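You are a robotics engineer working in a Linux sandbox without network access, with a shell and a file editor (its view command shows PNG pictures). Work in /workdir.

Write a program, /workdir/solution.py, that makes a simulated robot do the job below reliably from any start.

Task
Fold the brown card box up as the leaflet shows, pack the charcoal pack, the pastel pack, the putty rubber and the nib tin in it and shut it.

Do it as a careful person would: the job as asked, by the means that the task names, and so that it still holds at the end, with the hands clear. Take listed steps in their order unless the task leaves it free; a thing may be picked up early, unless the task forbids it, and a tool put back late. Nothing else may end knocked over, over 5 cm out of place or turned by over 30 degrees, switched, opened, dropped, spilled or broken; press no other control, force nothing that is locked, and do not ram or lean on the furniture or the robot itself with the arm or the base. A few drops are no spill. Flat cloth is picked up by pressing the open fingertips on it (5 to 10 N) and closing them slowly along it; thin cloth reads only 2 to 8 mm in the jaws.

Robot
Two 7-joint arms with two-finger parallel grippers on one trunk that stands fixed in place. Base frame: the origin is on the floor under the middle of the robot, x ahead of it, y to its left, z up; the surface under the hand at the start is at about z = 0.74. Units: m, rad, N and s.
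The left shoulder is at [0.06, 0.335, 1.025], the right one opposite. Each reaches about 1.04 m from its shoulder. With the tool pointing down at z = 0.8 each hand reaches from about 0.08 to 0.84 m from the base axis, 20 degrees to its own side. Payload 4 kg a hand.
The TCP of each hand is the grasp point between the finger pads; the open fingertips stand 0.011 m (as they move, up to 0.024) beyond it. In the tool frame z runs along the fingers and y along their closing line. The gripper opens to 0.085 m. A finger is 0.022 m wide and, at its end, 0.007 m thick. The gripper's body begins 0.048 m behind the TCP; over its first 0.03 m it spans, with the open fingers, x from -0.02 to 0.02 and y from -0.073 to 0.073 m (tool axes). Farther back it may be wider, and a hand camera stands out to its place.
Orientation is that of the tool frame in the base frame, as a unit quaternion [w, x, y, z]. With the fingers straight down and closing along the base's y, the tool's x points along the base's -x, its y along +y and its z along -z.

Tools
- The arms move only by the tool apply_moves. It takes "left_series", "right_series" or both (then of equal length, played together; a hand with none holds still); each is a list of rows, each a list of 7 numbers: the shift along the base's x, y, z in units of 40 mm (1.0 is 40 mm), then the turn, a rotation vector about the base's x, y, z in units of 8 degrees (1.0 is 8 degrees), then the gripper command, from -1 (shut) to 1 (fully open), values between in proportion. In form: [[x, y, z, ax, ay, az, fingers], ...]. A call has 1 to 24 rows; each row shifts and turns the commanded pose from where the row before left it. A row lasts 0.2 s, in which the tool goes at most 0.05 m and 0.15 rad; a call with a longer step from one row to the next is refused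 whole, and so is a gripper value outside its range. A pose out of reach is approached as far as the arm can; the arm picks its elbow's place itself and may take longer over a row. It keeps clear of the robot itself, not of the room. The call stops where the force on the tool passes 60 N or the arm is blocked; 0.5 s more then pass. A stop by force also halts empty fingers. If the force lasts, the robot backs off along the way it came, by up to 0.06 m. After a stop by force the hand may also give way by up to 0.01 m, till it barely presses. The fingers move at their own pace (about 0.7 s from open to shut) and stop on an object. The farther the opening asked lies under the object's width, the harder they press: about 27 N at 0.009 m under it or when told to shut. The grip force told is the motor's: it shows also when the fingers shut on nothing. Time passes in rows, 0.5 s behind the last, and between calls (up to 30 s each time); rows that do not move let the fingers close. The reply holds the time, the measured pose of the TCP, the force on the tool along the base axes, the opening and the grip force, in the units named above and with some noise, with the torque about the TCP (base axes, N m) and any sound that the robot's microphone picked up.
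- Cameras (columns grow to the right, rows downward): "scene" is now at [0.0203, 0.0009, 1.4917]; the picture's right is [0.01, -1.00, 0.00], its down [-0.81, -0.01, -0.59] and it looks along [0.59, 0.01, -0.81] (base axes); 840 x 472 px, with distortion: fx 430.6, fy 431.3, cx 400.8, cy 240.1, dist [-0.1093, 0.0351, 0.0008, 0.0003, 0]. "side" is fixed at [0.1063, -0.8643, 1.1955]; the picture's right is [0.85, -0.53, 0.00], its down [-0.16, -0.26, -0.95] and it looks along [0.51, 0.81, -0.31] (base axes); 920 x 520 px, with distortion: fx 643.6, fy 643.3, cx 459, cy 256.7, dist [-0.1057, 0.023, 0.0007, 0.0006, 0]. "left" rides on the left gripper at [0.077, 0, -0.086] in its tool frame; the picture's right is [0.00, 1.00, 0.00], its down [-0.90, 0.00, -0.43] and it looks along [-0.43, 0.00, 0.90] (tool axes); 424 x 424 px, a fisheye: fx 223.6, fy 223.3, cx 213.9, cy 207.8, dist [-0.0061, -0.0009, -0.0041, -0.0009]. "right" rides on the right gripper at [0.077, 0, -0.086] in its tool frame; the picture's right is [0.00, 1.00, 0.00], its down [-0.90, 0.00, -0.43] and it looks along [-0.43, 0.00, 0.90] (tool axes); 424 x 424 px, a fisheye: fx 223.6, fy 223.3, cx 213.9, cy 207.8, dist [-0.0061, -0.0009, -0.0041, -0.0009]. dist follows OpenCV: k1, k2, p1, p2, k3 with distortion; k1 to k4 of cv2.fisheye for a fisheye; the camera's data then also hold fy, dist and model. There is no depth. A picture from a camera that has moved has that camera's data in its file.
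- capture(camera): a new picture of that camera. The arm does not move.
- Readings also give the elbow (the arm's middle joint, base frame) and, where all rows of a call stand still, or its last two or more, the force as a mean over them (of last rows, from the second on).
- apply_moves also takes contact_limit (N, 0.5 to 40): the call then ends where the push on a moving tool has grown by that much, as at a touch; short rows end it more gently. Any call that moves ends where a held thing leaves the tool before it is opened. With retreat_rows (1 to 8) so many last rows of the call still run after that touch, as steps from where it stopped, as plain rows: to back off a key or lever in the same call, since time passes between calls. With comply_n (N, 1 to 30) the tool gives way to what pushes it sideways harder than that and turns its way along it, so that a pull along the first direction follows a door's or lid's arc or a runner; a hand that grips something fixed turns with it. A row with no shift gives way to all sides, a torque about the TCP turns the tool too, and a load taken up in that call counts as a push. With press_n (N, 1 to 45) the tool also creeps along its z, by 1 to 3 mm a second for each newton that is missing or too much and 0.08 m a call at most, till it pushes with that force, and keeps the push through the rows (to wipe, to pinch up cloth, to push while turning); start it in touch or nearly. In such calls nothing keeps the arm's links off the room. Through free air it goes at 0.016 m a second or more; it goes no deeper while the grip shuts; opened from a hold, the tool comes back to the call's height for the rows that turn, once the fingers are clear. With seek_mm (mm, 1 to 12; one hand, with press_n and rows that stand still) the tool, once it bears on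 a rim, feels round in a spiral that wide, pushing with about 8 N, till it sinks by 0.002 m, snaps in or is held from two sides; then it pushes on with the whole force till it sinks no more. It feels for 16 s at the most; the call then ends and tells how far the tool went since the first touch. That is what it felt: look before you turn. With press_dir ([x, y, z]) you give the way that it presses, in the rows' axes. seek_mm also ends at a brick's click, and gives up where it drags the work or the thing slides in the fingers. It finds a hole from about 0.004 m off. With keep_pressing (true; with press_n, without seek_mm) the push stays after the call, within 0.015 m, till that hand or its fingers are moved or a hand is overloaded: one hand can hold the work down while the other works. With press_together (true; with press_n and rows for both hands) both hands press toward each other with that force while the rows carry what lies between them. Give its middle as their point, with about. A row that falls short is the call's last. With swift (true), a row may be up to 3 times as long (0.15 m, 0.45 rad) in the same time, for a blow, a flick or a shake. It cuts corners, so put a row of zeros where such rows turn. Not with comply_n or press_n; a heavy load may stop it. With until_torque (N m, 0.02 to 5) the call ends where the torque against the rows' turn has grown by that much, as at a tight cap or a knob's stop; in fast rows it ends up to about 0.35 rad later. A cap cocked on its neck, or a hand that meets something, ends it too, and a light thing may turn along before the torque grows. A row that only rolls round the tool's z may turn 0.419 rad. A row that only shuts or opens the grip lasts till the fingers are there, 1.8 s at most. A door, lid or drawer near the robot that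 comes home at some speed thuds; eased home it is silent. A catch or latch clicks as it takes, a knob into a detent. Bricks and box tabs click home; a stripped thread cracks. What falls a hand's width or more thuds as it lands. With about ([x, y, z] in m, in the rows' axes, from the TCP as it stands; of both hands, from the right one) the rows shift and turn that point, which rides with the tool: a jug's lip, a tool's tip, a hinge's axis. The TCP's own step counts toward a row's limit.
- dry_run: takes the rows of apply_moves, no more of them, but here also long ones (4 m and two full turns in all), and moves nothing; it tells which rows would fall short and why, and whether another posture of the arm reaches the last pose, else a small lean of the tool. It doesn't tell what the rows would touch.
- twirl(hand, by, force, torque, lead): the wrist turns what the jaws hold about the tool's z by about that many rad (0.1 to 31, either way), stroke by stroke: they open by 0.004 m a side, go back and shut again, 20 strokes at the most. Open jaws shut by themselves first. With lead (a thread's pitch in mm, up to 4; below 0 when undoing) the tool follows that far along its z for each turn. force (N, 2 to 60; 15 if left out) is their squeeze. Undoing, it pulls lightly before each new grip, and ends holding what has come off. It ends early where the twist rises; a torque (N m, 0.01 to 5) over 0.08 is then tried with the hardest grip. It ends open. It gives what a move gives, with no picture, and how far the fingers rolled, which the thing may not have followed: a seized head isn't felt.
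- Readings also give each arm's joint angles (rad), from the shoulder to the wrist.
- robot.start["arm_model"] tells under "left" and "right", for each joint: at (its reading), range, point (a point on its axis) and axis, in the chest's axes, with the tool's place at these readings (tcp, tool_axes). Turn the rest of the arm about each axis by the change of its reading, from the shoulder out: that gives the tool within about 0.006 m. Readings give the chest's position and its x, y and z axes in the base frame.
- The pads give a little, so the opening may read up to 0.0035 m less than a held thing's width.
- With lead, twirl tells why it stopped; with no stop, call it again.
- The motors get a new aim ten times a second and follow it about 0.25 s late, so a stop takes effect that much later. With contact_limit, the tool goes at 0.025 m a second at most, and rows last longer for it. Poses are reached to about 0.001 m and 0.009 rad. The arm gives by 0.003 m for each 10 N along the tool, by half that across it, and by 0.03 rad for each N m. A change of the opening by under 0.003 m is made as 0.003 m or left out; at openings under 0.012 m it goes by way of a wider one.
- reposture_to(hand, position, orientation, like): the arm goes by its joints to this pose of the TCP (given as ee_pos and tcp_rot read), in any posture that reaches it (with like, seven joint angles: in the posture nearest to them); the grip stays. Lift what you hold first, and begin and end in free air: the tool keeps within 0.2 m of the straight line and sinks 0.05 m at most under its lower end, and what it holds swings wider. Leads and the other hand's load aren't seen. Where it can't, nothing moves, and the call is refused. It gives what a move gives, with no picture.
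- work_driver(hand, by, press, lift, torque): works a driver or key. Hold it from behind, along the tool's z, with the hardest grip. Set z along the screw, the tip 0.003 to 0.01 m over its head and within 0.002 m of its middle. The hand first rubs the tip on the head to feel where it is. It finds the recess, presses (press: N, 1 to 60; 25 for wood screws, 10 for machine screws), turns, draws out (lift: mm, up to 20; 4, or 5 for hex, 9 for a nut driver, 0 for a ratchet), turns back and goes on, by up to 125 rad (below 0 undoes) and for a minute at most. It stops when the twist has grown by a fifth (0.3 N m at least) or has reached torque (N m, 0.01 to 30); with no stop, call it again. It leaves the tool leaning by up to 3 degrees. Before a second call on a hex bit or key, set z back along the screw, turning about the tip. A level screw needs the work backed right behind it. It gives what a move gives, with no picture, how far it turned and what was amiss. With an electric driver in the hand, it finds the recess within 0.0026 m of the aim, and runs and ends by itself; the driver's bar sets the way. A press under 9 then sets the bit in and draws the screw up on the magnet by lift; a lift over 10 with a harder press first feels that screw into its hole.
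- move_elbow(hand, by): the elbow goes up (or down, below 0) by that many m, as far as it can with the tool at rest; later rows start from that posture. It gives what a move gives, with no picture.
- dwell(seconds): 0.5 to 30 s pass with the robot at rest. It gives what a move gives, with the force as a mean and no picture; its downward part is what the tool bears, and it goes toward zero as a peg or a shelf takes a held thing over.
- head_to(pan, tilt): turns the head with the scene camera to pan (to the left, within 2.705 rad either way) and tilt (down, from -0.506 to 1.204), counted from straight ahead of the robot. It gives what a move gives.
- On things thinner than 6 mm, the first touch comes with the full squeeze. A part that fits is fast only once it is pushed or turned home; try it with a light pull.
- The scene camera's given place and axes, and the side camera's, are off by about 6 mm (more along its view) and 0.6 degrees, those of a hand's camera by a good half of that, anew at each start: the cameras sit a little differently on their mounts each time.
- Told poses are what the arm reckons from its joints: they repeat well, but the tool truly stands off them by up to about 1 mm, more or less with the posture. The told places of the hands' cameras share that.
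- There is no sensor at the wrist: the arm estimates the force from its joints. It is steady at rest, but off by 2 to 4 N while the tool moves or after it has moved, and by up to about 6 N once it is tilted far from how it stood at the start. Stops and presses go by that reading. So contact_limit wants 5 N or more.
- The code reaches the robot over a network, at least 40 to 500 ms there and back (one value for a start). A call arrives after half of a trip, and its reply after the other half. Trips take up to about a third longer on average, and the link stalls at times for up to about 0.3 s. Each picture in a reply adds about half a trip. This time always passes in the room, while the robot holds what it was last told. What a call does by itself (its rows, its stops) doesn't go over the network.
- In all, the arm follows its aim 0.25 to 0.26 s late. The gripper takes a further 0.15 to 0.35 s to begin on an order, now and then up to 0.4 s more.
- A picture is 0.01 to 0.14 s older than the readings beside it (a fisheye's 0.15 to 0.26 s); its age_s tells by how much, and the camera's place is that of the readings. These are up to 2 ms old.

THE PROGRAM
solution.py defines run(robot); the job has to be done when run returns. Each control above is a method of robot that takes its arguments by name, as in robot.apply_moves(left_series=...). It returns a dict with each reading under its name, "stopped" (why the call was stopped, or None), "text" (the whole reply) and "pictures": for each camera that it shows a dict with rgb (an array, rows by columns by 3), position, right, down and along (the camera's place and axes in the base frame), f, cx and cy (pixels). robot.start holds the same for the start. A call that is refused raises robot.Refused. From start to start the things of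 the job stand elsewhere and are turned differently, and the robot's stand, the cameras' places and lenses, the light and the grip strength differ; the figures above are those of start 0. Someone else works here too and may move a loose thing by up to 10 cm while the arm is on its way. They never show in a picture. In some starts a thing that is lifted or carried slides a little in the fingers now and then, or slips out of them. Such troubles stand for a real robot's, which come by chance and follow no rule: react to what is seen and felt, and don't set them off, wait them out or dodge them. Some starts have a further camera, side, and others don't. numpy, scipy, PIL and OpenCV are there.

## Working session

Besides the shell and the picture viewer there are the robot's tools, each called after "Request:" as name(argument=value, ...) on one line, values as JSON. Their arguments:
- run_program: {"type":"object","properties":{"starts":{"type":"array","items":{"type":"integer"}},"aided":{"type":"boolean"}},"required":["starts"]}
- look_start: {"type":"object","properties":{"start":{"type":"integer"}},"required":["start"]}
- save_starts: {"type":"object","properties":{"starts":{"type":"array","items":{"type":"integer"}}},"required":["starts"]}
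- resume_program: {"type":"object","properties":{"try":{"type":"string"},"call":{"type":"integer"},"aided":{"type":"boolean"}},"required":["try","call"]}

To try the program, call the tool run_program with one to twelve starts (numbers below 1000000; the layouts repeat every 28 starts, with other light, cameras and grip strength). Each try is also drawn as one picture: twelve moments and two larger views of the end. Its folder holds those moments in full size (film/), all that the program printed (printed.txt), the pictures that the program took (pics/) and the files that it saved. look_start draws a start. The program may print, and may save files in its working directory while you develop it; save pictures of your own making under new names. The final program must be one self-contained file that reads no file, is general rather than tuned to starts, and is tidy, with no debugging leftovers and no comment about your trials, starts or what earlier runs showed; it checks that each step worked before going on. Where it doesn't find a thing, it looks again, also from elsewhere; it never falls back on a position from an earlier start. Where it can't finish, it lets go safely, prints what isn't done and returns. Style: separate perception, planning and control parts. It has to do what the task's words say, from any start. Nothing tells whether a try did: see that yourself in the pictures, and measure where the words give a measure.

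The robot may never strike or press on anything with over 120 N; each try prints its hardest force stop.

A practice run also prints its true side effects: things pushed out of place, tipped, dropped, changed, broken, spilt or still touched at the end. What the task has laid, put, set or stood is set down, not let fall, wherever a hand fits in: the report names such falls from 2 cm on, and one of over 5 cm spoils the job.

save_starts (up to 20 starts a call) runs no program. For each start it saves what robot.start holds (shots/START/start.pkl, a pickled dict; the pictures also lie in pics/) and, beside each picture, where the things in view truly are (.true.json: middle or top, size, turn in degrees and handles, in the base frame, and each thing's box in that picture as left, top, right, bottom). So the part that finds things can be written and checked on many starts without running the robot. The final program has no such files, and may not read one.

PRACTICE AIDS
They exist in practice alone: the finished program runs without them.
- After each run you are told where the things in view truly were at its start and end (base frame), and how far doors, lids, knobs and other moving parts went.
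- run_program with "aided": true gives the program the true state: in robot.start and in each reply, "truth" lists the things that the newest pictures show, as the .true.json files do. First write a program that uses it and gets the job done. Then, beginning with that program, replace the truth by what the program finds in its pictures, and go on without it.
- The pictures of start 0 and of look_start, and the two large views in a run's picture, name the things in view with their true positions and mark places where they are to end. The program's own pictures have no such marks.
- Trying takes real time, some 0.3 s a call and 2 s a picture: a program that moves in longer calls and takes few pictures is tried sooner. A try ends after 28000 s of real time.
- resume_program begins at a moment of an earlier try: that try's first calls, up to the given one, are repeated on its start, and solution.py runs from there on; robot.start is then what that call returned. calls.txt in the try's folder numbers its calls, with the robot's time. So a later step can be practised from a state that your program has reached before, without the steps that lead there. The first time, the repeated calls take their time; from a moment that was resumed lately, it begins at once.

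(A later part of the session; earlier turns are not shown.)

```bash
cd /workdir && ls && wc -l src/*.py && cat build.py
```

```text
build.py
cam.py
dev.py
exp.py
kin.py
lib.py
mont.py
old
pics
rec.py
runs
shots
show_truth.py
solution.py
src
start0
steps.py
topall.py
  187 src/1_model.py
  409 src/2_perception.py
  621 src/3_planning.py
  260 src/4_control.py
  202 src/5_job.py
  222 src/dev.py
 1901 total
"""python3 build.py [dev|lib] [from=RUN:step] [last=step] [real] [extra.py]"""
import sys,glob
args=sys.argv[1:]; opt=dict(a.split('=') for a in args if '=' in a)
parts=[open(f).read().rstrip('\n')+'\n' for f in sorted(glob.glob('/workdir/src/[0-9]_*.py'))]
if 'dev' in args:
    parts.append(open('/workdir/src/dev.py').read())
    if 'from' in opt:
        run,step=opt['from'].split(':'); raw=open(glob.glob(f'/workdir/runs/{run}*/state_{step}.pkl')[0],'rb').read()
        import pickle; print('call',pickle.loads(raw)['call'])
        parts.append(f'DEV.update(first="{step}",state="{raw.hex()}")\n')
    if 'last' in opt: parts.append(f'DEV.update(last="{opt["last"]}")\n')
    if 'real' in args: parts.append('DEV.update(truth=False)\n')
parts+=[open(f).read() for f in args if f.endswith('.py')]
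open('/workdir/lib.py' if 'lib' in args else '/workdir/solution.py','w').write('\n\n'.join(parts))
```

```bash
cd /workdir && cat src/1_model.py src/2_perception.py
```

```text
"""Fold the card box as its leaflet shows, pack the four goods and shut the lid.

Lengths are in mm and angles in degrees. The table frame is the robot's base frame
lowered onto the table top. The box frame has its origin under the middle of the
box's floor, x to the box's right and y toward its lid.
"""
from itertools import product
from typing import NamedTuple

import cv2
import numpy as np
from scipy import ndimage
from scipy.optimize import least_squares
from scipy.spatial.transform import Rotation

HANDS = ("left", "right")
OTHER = {"left": "right", "right": "left"}
SIGN = {"left": -1, "right": 1}
TABLE = np.array([0.0, 0.0, 740.0])
UP = np.array([0.0, 0.0, 1.0])


class Trouble(Exception):
    """A step did not go as planned."""


# ---------------------------------------------------------------------------
# Geometry and the model of the box
# ---------------------------------------------------------------------------

def sin(degrees):
    return np.sin(np.radians(degrees))


def cos(degrees):
    return np.cos(np.radians(degrees))


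def heading(degrees):
    return np.array([cos(degrees), sin(degrees)])


def wrap(degrees, period=360):
    return (degrees + period / 2) % period - period / 2


def unit(vector):
    vector = np.asarray(vector, float)
    return vector / np.maximum(np.linalg.norm(vector, axis=-1, keepdims=True), 1e-9)


def turning(vector):
    """The matrix of a rotation vector given in degrees."""
    return Rotation.from_rotvec(np.radians(vector)).as_matrix()


class Place(NamedTuple):
    """Where a thing lies on the table."""
    x: float
    y: float
    yaw: float

    def rotation(self):
        return turning(UP * self.yaw)

    def to_table(self, points):
        return np.asarray(points) @ self.rotation().T + (self.x, self.y, 0)

    def to_own(self, points):
        return (np.asarray(points) - (self.x, self.y, 0)) @ self.rotation()


def apart(first, second):
    """How far two places of the box differ, at its rim."""
    return np.hypot(first.x - second.x, first.y - second.y) + 2 * abs(wrap(first.yaw - second.yaw))


CARD = 3.0
HALF_WIDTH = 91.5
HALF_DEPTH = 76.6
WALL = 47.0
LID = 142.9


class Panel(NamedTuple):
    """A panel of the flat blank; it folds up about a line through `hinge`."""
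    parent: str
    hinge: tuple
    outward: tuple
    outline: list


def blank_panels():
    def band(half, y, far_half, far_y):
        return [(-half, y), (half, y), (far_half, far_y), (-far_half, far_y)]

    panels = {
        "floor": Panel("", (0, 0), (0, 1), band(91.5, -76.6, 91.5, 76.6)),
        "front wall": Panel("floor", (0, -76.6), (0, -1), band(91.5, -76.6, 91.5, -123.5)),
        "wall top": Panel("front wall", (0, -123.5), (0, -1), band(88, -123.5, 88, -130.4)),
        "inner wall": Panel("wall top", (0, -130.4), (0, -1), band(88, -130.4, 87, -177.5)),
        "back wall": Panel("floor", (0, 76.6), (0, 1), band(91.5, 76.6, 91.5, 123.6)),
        "lid": Panel("back wall", (0, 123.6), (0, 1), band(87, 123.6, 87, 266.5)),
        "lid flap": Panel("lid", (0, 266.5), (0, 1), band(81, 266.5, 72, 304)),
    }
    pairs = {
        "side": Panel("floor", (91.5, 0), (1, 0),
                      [(91.5, -73.2), (138.8, -73.2), (138.8, 73.2), (91.5, 73.2)]),
        "back ear": Panel("side", (116, 73.2), (0, 1),
                          [(94, 73.2), (138, 73.2), (138, 108), (128, 126.4), (94, 126.4)]),
        "front ear": Panel("side", (116, -73.2), (0, -1),
                           [(94, -73.2), (138, -73.2), (138, -114), (128, -131.6), (94, -131.6)]),
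        "lid wing": Panel("lid", (87, 200), (1, 0),
                          [(87, 128.5), (100, 135.5), (110, 145), (119, 157.5), (126, 172),
                           (126, 246), (87, 259)]),
    }
    for side, sign in SIGN.items():
        for name, panel in pairs.items():
            mirror = np.array([sign, 1])
            parent = f"{side} side" if panel.parent == "side" else panel.parent
            panels[f"{side} {name}"] = Panel(parent, *(mirror * part for part in panel[1:]))
    return {name: Panel(p.parent, *(np.array(part, float) for part in p[1:]))
            for name, p in panels.items()}


PANELS = blank_panels()
FLAT = {name: 0.0 for name in PANELS if name != "floor"}


class Box(NamedTuple):
    """The state of the box. Tipped, it lies on back wall and lid with its tray raised."""
    place: Place
    angles: dict
    tipped: bool = False

    def folded(self, angles):
        return self._replace(angles={**self.angles, **angles})

    def frames(self):
        """For each panel, the 4 x 4 map from the flat blank to the box frame."""
        frames = {"floor": np.eye(4)}
        for name, angle in self.angles.items():
            panel = PANELS[name]
            pivot = np.r_[panel.hinge, CARD / 2]
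            fold = np.eye(4)
            fold[:3, :3] = turning(np.array([panel.outward[1], -panel.outward[0], 0]) * angle)
            fold[:3, 3] = pivot - fold[:3, :3] @ pivot
            frames[name] = frames[panel.parent] @ fold
        if self.tipped:
            ground = np.linalg.inv(frames["back wall"])
            frames = {name: ground @ frame for name, frame in frames.items()}
        return frames

    def faces(self, height=CARD / 2):
        """For each panel, its corners in the box frame."""
        return {name: PANELS[name].outline @ frame[:3, :2].T + frame[:3, 2] * height + frame[:3, 3]
                for name, frame in self.frames().items()}

    def rim_points(self):
        """Points along all panel edges, in the box frame."""
        return np.vstack([np.linspace(face, np.roll(face, 1, 0), 4, endpoint=False).reshape(-1, 3)
                          for face in self.faces().values()])


class Good(NamedTuple):
    """A thing to pack: its size, its look and its seat in the box frame."""
    length: float
    width: float
    height: float
    colour: str
    seat: tuple
    round: bool = False

    def distance(self, place, points):
        """How far the points are beside the good when it lies at that place; below zero over it."""
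        own = np.abs(place.to_own(points)[..., :2])
        if self.round:
            return np.linalg.norm(own, axis=-1) - self.width / 2
        return (own - (self.length / 2, self.width / 2)).max(-1)


GOODS = {
    "charcoal pack": Good(100, 30, 18, "black", (0, 4)),
    "pastel pack": Good(78, 42, 18, "red", (-50, 4)),
    "putty rubber": Good(42, 32, 17, "blue", (48, -22)),
    "nib tin": Good(43, 43, 18, "cream", (50, 30), round=True),
}
# ---------------------------------------------------------------------------
# Perception: pictures and the table
# ---------------------------------------------------------------------------

class Picture:
    """A camera picture. `mount` corrects the camera's told pose: a shift and a turn in its own axes."""

    def __init__(self, camera, shot, robot_balls, mount):
        self.camera = camera
        self.shot = shot
        self.robot_balls = robot_balls
        self.mount = mount
        self.rgb = shot["rgb"].astype(np.float32)
        self.balance(np.ones(3))

    def balance(self, grey):
        """Scale the colours so that the table is grey; card is then what is warm."""
        self.rgb = self.rgb * (np.mean(grey) / grey).astype(np.float32)
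        self.warmth = self.rgb[..., 0] - self.rgb[..., 2]
        self.light = self.rgb.mean(-1) + 10

    def pose(self, mount=None):
        mount = self.mount if mount is None else mount
        axes = np.array([self.shot[axis] for axis in ("right", "down", "along")])
        axes = turning(mount[3:]) @ Rotation.from_matrix(axes).as_matrix()
        return np.array(self.shot["position"]) * 1000 - TABLE + mount[:3] @ axes, axes

    def project(self, points):
        origin, axes = self.pose()
        x, y, z = np.moveaxis((points - origin) @ axes.T, -1, 0)
        k = self.shot["dist"]
        if self.shot["model"] == "fisheye":
            radius = np.hypot(x, y) + 1e-9
            angle = np.arctan2(radius, z)
            scale = angle * np.polyval([*k[::-1], 1], angle ** 2) / radius
            u, v = x * scale, y * scale
        else:
            x, y = x / np.maximum(z, 1), y / np.maximum(z, 1)
            square = x * x + y * y
            scale = np.polyval([k[4], k[1], k[0], 1], square)
            u = x * scale + 2 * k[2] * x * y + k[3] * (square + 2 * x * x)
            v = y * scale + 2 * k[3] * x * y + k[2] * (square + 2 * y * y)
        return np.stack([self.shot["f"] * u + self.shot["cx"], self.shot["fy"] * v + self.shot["cy"]], -1)

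    def sample(self, image, points):
        """The image's values at a two-dimensional array of points in space."""
        return cv2.remap(image, self.project(points).astype(np.float32), None, cv2.INTER_CUBIC,
                         borderMode=cv2.BORDER_REPLICATE)

    def shows(self, points):
        """Whether the points are in the picture and not behind the robot."""
        pixels = self.project(points)
        shown = ((pixels > 4) & (pixels < np.array(self.rgb.shape[1::-1]) - 5)).all(-1)
        origin = self.pose()[0]
        centres, radii = self.robot_balls[:, :3] - origin, self.robot_balls[:, 3]
        ahead = unit(points - origin) @ centres.T
        along = np.clip(ahead, 0, np.linalg.norm(points - origin, axis=-1, keepdims=True))
        return shown & ((centres ** 2).sum(1) - (2 * ahead - along) * along > radii ** 2).all(-1)


CELL = 4.0
GRID = np.stack([*np.mgrid[60:1000:CELL, -560:720:CELL], np.zeros((235, 320))], -1)


def cells(points):
    return (points[..., :2] - GRID[0, 0, :2]) / CELL


def table_colour(picture):
    """The commonest dull colour in the middle of the table."""
    points = GRID[65:165, 60:270]
    colours = picture.sample(picture.rgb, points)[picture.shows(points)]
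    colours = colours[(colours.min(1) > 50) & (colours.max(1) < 245)]
    saturation = 1 - colours.min(1) / colours.max(1)
    return np.median(colours[saturation < np.percentile(saturation, 20) + 0.08], axis=0)


def card_mask(rgb):
    red, green, blue = np.moveaxis(rgb + 1, -1, 0)
    return (red > 1.3 * blue) & (red < 3 * blue) & (red > 1.1 * green) & (green > 1.08 * blue) & (red > 45)


def shadow_of(box, origin):
    """The cells of the table that the box hides from a camera at `origin`."""
    mask = np.zeros(GRID.shape[:2], np.uint8)
    for face in box.faces().values():
        corners = box.place.to_table(face)
        corners = origin + (corners - origin) * origin[2] / (origin[2] - corners[:, 2:])
        cv2.fillPoly(mask, [np.round(cells(corners)[:, ::-1] * 16).astype(np.int32)], 1, shift=4)
    return mask > 0


def spread(mask, distance):
    return ndimage.distance_transform_edt(~mask) * CELL <= distance


def hulls(mask, least):
    """The convex hulls of the mask's patches that have at least so many cells."""
    filled = np.zeros(mask.shape, np.uint8)
    for contour in cv2.findContours(mask.astype(np.uint8), cv2.RETR_EXTERNAL, cv2.CHAIN_APPROX_SIMPLE)[0]:
        if cv2.contourArea(contour) >= least:
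            cv2.fillConvexPoly(filled, cv2.convexHull(contour), 1)
    return filled > 0


class Site:
    """What else stands on the table: low things, tall white ones and the front edge."""

    HEIGHTS = (35, 280)

    def __init__(self, picture, box):
        rgb = np.maximum(picture.sample(picture.rgb, GRID), 1)
        hidden = ~picture.shows(GRID)
        under_box = spread(shadow_of(box, picture.pose()[0]), 12)
        slope = np.max([ndimage.gaussian_gradient_magnitude(np.log(rgb[..., c]), 1) for c in range(3)], 0)
        dull = ndimage.gaussian_filter(1 - rgb.min(-1) / rgb.max(-1), 1) < 0.2
        patches, _ = ndimage.label(ndimage.binary_opening((slope < 0.035) & dull & ~hidden))
        beside_box = patches[spread(under_box, 12) & (patches > 0)]
        table = np.isin(patches, np.flatnonzero(np.bincount(beside_box) > 15))
        table &= np.isin(patches, np.flatnonzero(np.bincount(patches.ravel()) > 1500))
        self.front = np.percentile(GRID[np.argmax(table[:, 70:270], axis=0), 0, 0], 25) - 6
        taken = ~(spread(table, 6) | under_box | hidden) & (GRID[..., 0] > self.front + 12)
        taken = ndimage.binary_opening(taken, iterations=2)
        white = taken & dull & (rgb.mean(-1) > 1.2 * np.median(rgb[table]))
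        sheets, _ = ndimage.label(hulls(spread(ndimage.binary_opening(white, np.ones((3, 3))), 8), 600))
        # What stands tall hides the table far behind it.
        tall = spread(np.isin(sheets, sheets[(GRID[..., 0] > 880) & (sheets > 0)]), 4) & taken
        self.distances = [(ndimage.distance_transform_edt(~mask) - ndimage.distance_transform_edt(mask)) * CELL
                          if mask.any() else np.full(mask.shape, 1e3) for mask in (taken, tall)]

    def clearance(self, points):
        """How far the points are from those things; below zero inside them."""
        index = np.moveaxis(cells(points), -1, 0)
        gaps = []
        for distances, height in zip(self.distances, self.HEIGHTS):
            beside = ndimage.map_coordinates(distances, index, order=1, mode="nearest")
            above = points[..., 2] - height
            gaps.append(np.where((beside > 0) & (above > 0), np.hypot(beside, above), np.maximum(beside, above)))
        return np.minimum(*gaps)


# ---------------------------------------------------------------------------
# Perception: the box
# ---------------------------------------------------------------------------

def search_box(picture, box):
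    """The place where the box's outline best matches the card-coloured part of the table."""
    evidence = np.where(card_mask(picture.sample(picture.rgb, GRID)), 1.0, -1.0) * picture.shows(GRID)
    evidence = evidence.astype(np.float32)
    origin = picture.pose()[0]
    place = box.place
    for yaws in (np.arange(-180, 180, 5.0), np.arange(-6, 7, 1.5)):
        matches = []
        anchor = np.round(cells(np.array(place))).astype(int)
        x, y = GRID[tuple(anchor)][:2]
        for yaw in place.yaw + yaws:
            inside = shadow_of(box._replace(place=Place(x, y, yaw)), origin)
            template = inside - 1.0 * (ndimage.binary_dilation(inside, iterations=4) & ~inside)
            rows, columns = ndimage.find_objects((template != 0).astype(int))[0]
            scores = cv2.filter2D(evidence, -1, template[rows, columns].astype(np.float32),
                                  anchor=(int(anchor[1] - columns.start), int(anchor[0] - rows.start)),
                                  borderType=cv2.BORDER_CONSTANT)
            best = np.unravel_index(scores.argmax(), scores.shape)
            matches.append((scores[best], Place(*GRID[best][:2], wrap(yaw))))
        place = max(matches)[1]
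    return box._replace(place=place)


def panel_sides(panel):
    """For each side of a panel's outline: its two ends and its outward normal."""
    for start, end in zip(panel.outline, np.roll(panel.outline, -1, 0)):
        out = unit(end - start)[::-1] * (1, -1)
        yield start, end, out * np.sign(out @ (start - panel.outline.mean(0)))


# Each panel is where (x, y, 1) times its bounds is nowhere positive.
BOUNDS = np.array([np.resize([(*out, -out @ start) for start, _, out in panel_sides(panel)], (7, 3)).T
                   for panel in PANELS.values()])


def edge_samples():
    """Points along all panels' edges: the panel, the point, the directions along and out, and the hinge there.

    Panels and hinges are given by their index in PANELS; a cut edge has hinge 0.
    """
    samples = []
    for index, panel in enumerate(PANELS.values()):
        for start, end, out in panel_sides(panel):
            for point in np.linspace(start, end, int(np.linalg.norm(end - start) / 6) + 1)[1:-1]:
                neighbours = np.flatnonzero((np.r_[point + out / 2, 1] @ BOUNDS < 0).all(1))
                hinge = max(index, *neighbours) if len(neighbours) else 0
                samples.append((index, (*point, CARD / 2), (*unit(end - start), 0), (*out, 0), hinge))
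    return [np.array(column) for column in zip(*samples)]


EDGE_PANEL, EDGE_POINT, EDGE_ALONG, EDGE_OUT, EDGE_HINGE = edge_samples()


def panel_frames(box):
    """For each panel, the rotation and shift from the flat blank to the table frame."""
    frames = np.array(list(box.frames().values()))
    return box.place.rotation() @ frames[:, :3, :3], box.place.to_table(frames[:, :3, 3])


def on_panels(frames, panels, vectors, shifted=True):
    rotations, shifts = frames
    return np.einsum("nij,nj->ni", rotations[panels], vectors) + shifts[panels] * shifted


def card_on_rays(frames, origin, points):
    """For each panel and point, how far before the point the ray from the camera meets that panel."""
    rotations, shifts = frames
    eyes, rays = (origin - shifts)[:, None] @ rotations, (points - origin) @ rotations
    share = (CARD / 2 - eyes[..., 2]) / (rays[..., 2] + 1e-9)
    spots = eyes[..., :2] + share[..., None] * rays[..., :2]
    inside = (spots @ BOUNDS[:, :2] + BOUNDS[:, 2:] < 1).all(-1) & (share > 0)
    return np.where(inside, (1 - share) * np.linalg.norm(points - origin, axis=1), -np.inf)


class Edges:
    """The box's edges that a picture should show, and how the picture changes across them."""

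    def __init__(self, picture, box):
        frames = panel_frames(box)
        origin = picture.pose()[0]
        along = on_panels(frames, EDGE_PANEL, EDGE_ALONG, False)
        across = unit(np.cross(along, on_panels(frames, EDGE_PANEL, EDGE_POINT) - origin))
        across *= np.sign(np.sum(across * on_panels(frames, EDGE_PANEL, EDGE_OUT, False), 1))[:, None]
        local = EDGE_POINT + UP * np.sign(np.sum(across * frames[0][EDGE_PANEL, :, 2], 1))[:, None] * CARD / 2
        points = on_panels(frames, EDGE_PANEL, local)
        pixel = np.linalg.norm(points - origin, axis=1) / picture.shot["f"]
        covering = card_on_rays(frames, origin, points)
        covering[EDGE_PANEL, np.arange(len(points))] = -np.inf
        outer = card_on_rays(frames, origin, points + across * (2.5 * pixel)[:, None]).max(0) == -np.inf
        sharp = np.array([np.inf, *box.angles.values()])[EDGE_HINGE] > 60
        seen = (covering.max(0) < 3) & picture.shows(points) & (outer | sharp)
        self.picture = picture
        self.outer, self.panels, self.local, self.points = outer[seen], EDGE_PANEL[seen], local[seen], points[seen]
        self.along, self.across, self.pixel = along[seen], across[seen], pixel[seen]

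    def profiles(self, image, offsets):
        """The image across each edge, at offsets in pixels, averaged a little along the edge."""
        steps = (self.across * self.pixel[:, None])[:, None] * offsets[:, None]
        return np.mean([self.picture.sample(image, (self.points + self.along * shift)[:, None] + steps)
                        for shift in (-2, 0, 2)], axis=0)

    def support(self):
        """For each edge point, from -1 where the picture shows no such edge to 1 where it shows it well."""
        if not len(self.points):
            return np.zeros(0)
        offsets = np.arange(-3.0, 4)
        warmth, light = (self.profiles(image, offsets) for image in (self.picture.warmth, self.picture.light))
        steps = np.where(self.outer[:, None], -np.diff(warmth), abs(np.diff(light))) / light.mean(1)[:, None]
        return 2 * np.tanh(np.maximum(steps @ (0.1, 0.5, 1, 1, 0.5, 0.1), 0) / 0.25) - 1

    def sightings(self, reach):
        """The outer edge points found within `reach` pixels: panel, point and the normal of their plane of sight."""
        offsets = np.arange(-reach - 2, reach + 2.1, 0.5)
        warmth = self.profiles(self.picture.warmth, offsets)
        drop = -ndimage.gaussian_filter1d(warmth, 1.6, order=1, mode="nearest") * 2
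        best = np.argmax(drop[:, 4:-4] * np.exp(-0.3 * (offsets[4:-4] / reach) ** 2), axis=1) + 4
        left, peak, right = (drop[np.arange(len(best)), best + step] for step in (-1, 0, 1))
        found = self.outer & (peak > 6) & (peak >= left) & (peak >= right)
        offset = offsets[best] + 0.25 * (left - right) / np.minimum(left - 2 * peak + right, -1e-6)
        origin, axes = self.picture.pose()
        spots = self.points + self.across * (offset * self.pixel)[:, None]
        normals = unit(np.cross(self.along, spots - origin)) @ axes.T / self.pixel[:, None]
        return self.panels[found], self.local[found], normals[found]


def fit_place(pictures, box, calibrate=False, reaches=(6, 4, 3, 2, 2)):
    """Move the box, and perhaps the cameras on their mounts, until its outline matches the pictures."""
    cameras = sorted({picture.camera for picture in pictures}) if calibrate else []
    mounts = {picture.camera: picture.mount for picture in pictures}
    expected = np.r_[box.place, np.zeros(6 * len(cameras))]
    doubt = np.r_[50, 50, 20, [4, 4, 4, 0.4, 0.4, 0.4] * len(cameras)]
    state = expected.copy()

    def unpack(values):
        return box._replace(place=Place(*values[:3])), {**mounts, **dict(zip(cameras, values[3:].reshape(-1, 6)))}

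    def misfit(values, sightings):
        trial, trial_mounts = unpack(values)
        frames = panel_frames(trial)
        parts = [np.zeros(0)]
        for picture, panels, local, normals in sightings:
            origin, axes = picture.pose(trial_mounts[picture.camera])
            parts.append(np.sum((on_panels(frames, panels, local) - origin) @ axes.T * normals, 1))
        return np.concatenate(parts)

    for reach in reaches:
        sightings = [(picture, *edges.sightings(reach)) for picture in pictures
                     for edges in [Edges(picture, unpack(state)[0])] if edges.outer.any()]
        errors = misfit(state, sightings)
        slopes = np.column_stack([(misfit(state + nudge, sightings) - errors) / 0.01
                                  for nudge in np.eye(len(state)) * 0.01])
        change = np.zeros(len(state))
        for _ in range(8):
            weights = 1 / (1 + ((errors + slopes @ change) / (reach / 4)) ** 2)
            change = np.linalg.solve(slopes.T * weights @ slopes + np.diag(doubt ** -2.0),
                                     (expected - state) / doubt ** 2 - slopes.T * weights @ errors)
        state += change
        for picture in pictures:
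            picture.mount = unpack(state)[1][picture.camera]
    return unpack(state)[0]


def support(pictures, box):
    return np.concatenate([Edges(picture, box).support() for picture in pictures])


def likeliest(pictures, boxes):
    return max(boxes, key=lambda box: support(pictures, box).sum())


def borne_out(pictures, box, least=0.0):
    votes = support(pictures, box)
    return len(votes) > 40 and votes.mean() > least


def fit_hinges(pictures, box, hinges, offsets):
    for name in hinges:
        angles = box.angles[name] + offsets
        box = likeliest(pictures, [box.folded({name: angle}) for angle in angles if -18 < angle < 125])
    return box


def stances(box):
    """With its back wall creased and its lid open, the box rests on its floor or on its lid."""
    either = box.angles["back wall"] > 10 and box.angles["lid"] < 20
    return [box._replace(tipped=tipped) for tipped in (False, True)[:1 + either]]


# Hinges that move together are also fitted from the states in which they tend to rest.
RESTING = {
    "front wall": [{"front wall": 46, "wall top": 7, "inner wall": 31},
                   {"front wall": 52, "wall top": 25, "inner wall": 65},
                   {"front wall": 90, "wall top": 82, "inner wall": 98}],
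    "back wall": [{"back wall": 33, "lid": 0}],
    "lid": [{"back wall": 48, "lid": 44}, {"back wall": 87, "lid": 92, "lid flap": 87}],
}


def fit_box(pictures, box, hinges):
    """The state of the box that best explains the pictures, the first of which is from the head."""
    def refined(trial, span):
        trial = fit_hinges(pictures, fit_place(pictures, trial), hinges, np.arange(-span, span + 1, 3))
        return fit_hinges(pictures, fit_place(pictures, trial), hinges, np.arange(-8, 9))

    states = [(box, 141)] + [(box.folded(angles), 12) for name in hinges for angles in RESTING.get(name, ())]
    guesses = [(guess, span) for state, span in states for guess in stances(state)]
    fits = [refined(guess, span) for guess, span in guesses]
    if not borne_out(pictures, likeliest(pictures, fits), 0.3):
        fits += [refined(search_box(pictures[0], guess), span) for guess, span in guesses]
    return likeliest(pictures, fits)


# ---------------------------------------------------------------------------
# Perception: the goods
# ---------------------------------------------------------------------------

def colour_mask(colour, rgb):
    """Where the picture has this colour; brightness is judged against the picture's median."""
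    red, green, blue = np.moveaxis(rgb, -1, 0)
    light = rgb.mean(-1) / np.median(rgb.mean(-1))
    dull = rgb.min(-1) > 0.65 * rgb.max(-1) - 8
    return {"black": dull & (light < 0.6),
            "red": red > 1.55 * np.maximum(green, blue),
            "blue": (blue > 1.35 * red) & (blue > 1.1 * green),
            "cream": dull & (light > 1.05)}[colour]


def search_good(picture, site, good, middle, span, cell, foot=6.0, yaws=None):
    """The best match of a good's colour, outline and lettering within `span` of `middle`: (score, place)."""
    steps = np.arange(-span, span + cell, cell)
    points = np.stack([*np.meshgrid(middle[0] + steps, middle[1] + steps, indexing="ij"),
                       np.full((len(steps),) * 2, good.height + foot)], -1)
    rgb = np.maximum(picture.sample(picture.rgb, points), 1)
    shown = picture.shows(points) & (points[..., 0] > site.front) & (site.clearance(points + UP * 60) > 0)
    slopes = [ndimage.gaussian_filter(np.log(rgb + 15), (1, 1, 0), order=order) for order in ((1, 0, 0), (0, 1, 0))]
    slopes = slopes[0] + 1j * slopes[1]
    # Squaring doubles an edge's direction, so dark-to-light and light-to-dark count alike.
    edges = (slopes ** 2).sum(-1) / ((abs(slopes) ** 2).sum(-1) + 3 * 0.025 ** 2) * shown
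    colour = colour_mask(good.colour, rgb) * shown
    green = np.log(rgb[..., 1] + 15)
    marks = abs(green - ndimage.median_filter(green, int(6 / cell) * 2 + 1)) > 0.1

    def matched(image, template):
        return cv2.filter2D(image.astype(np.float32), -1, template.astype(np.float32),
                            borderType=cv2.BORDER_CONSTANT)

    half = int((good.length / 2 + 20) / cell)
    offsets = np.stack([*np.mgrid[-half:half + 1, -half:half + 1], np.zeros((2 * half + 1,) * 2)], -1) * cell
    matches = []
    for yaw in (0,) if good.round else yaws or range(0, 180, int(4 * cell)):
        distance = good.distance(Place(0, 0, yaw), offsets)
        normal = np.gradient(distance, axis=0) + 1j * np.gradient(distance, axis=1)
        outline = np.exp(-(distance / (cell + 0.5)) ** 2) * normal ** 2
        outline /= abs(outline).sum()
        inside, ring = distance < -1, (distance > 3) & (distance < 14)
        filled = matched(colour, inside / inside.sum())
        scores = matched(edges.real, outline.real) + matched(edges.imag, outline.imag)
        lettering = matched(marks, (distance < -7) / (distance < -7).sum())
        scores *= np.minimum(filled / 0.4, 1)
        scores += 0.4 * (filled - matched(colour, ring / ring.sum()) * (not good.round))
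        scores *= np.clip(lettering / 0.2, 0.3, 1)
        best = np.unravel_index(scores.argmax(), scores.shape)
        matches.append((float(scores[best]), Place(*points[best][:2], yaw)))
    return max(matches)
```

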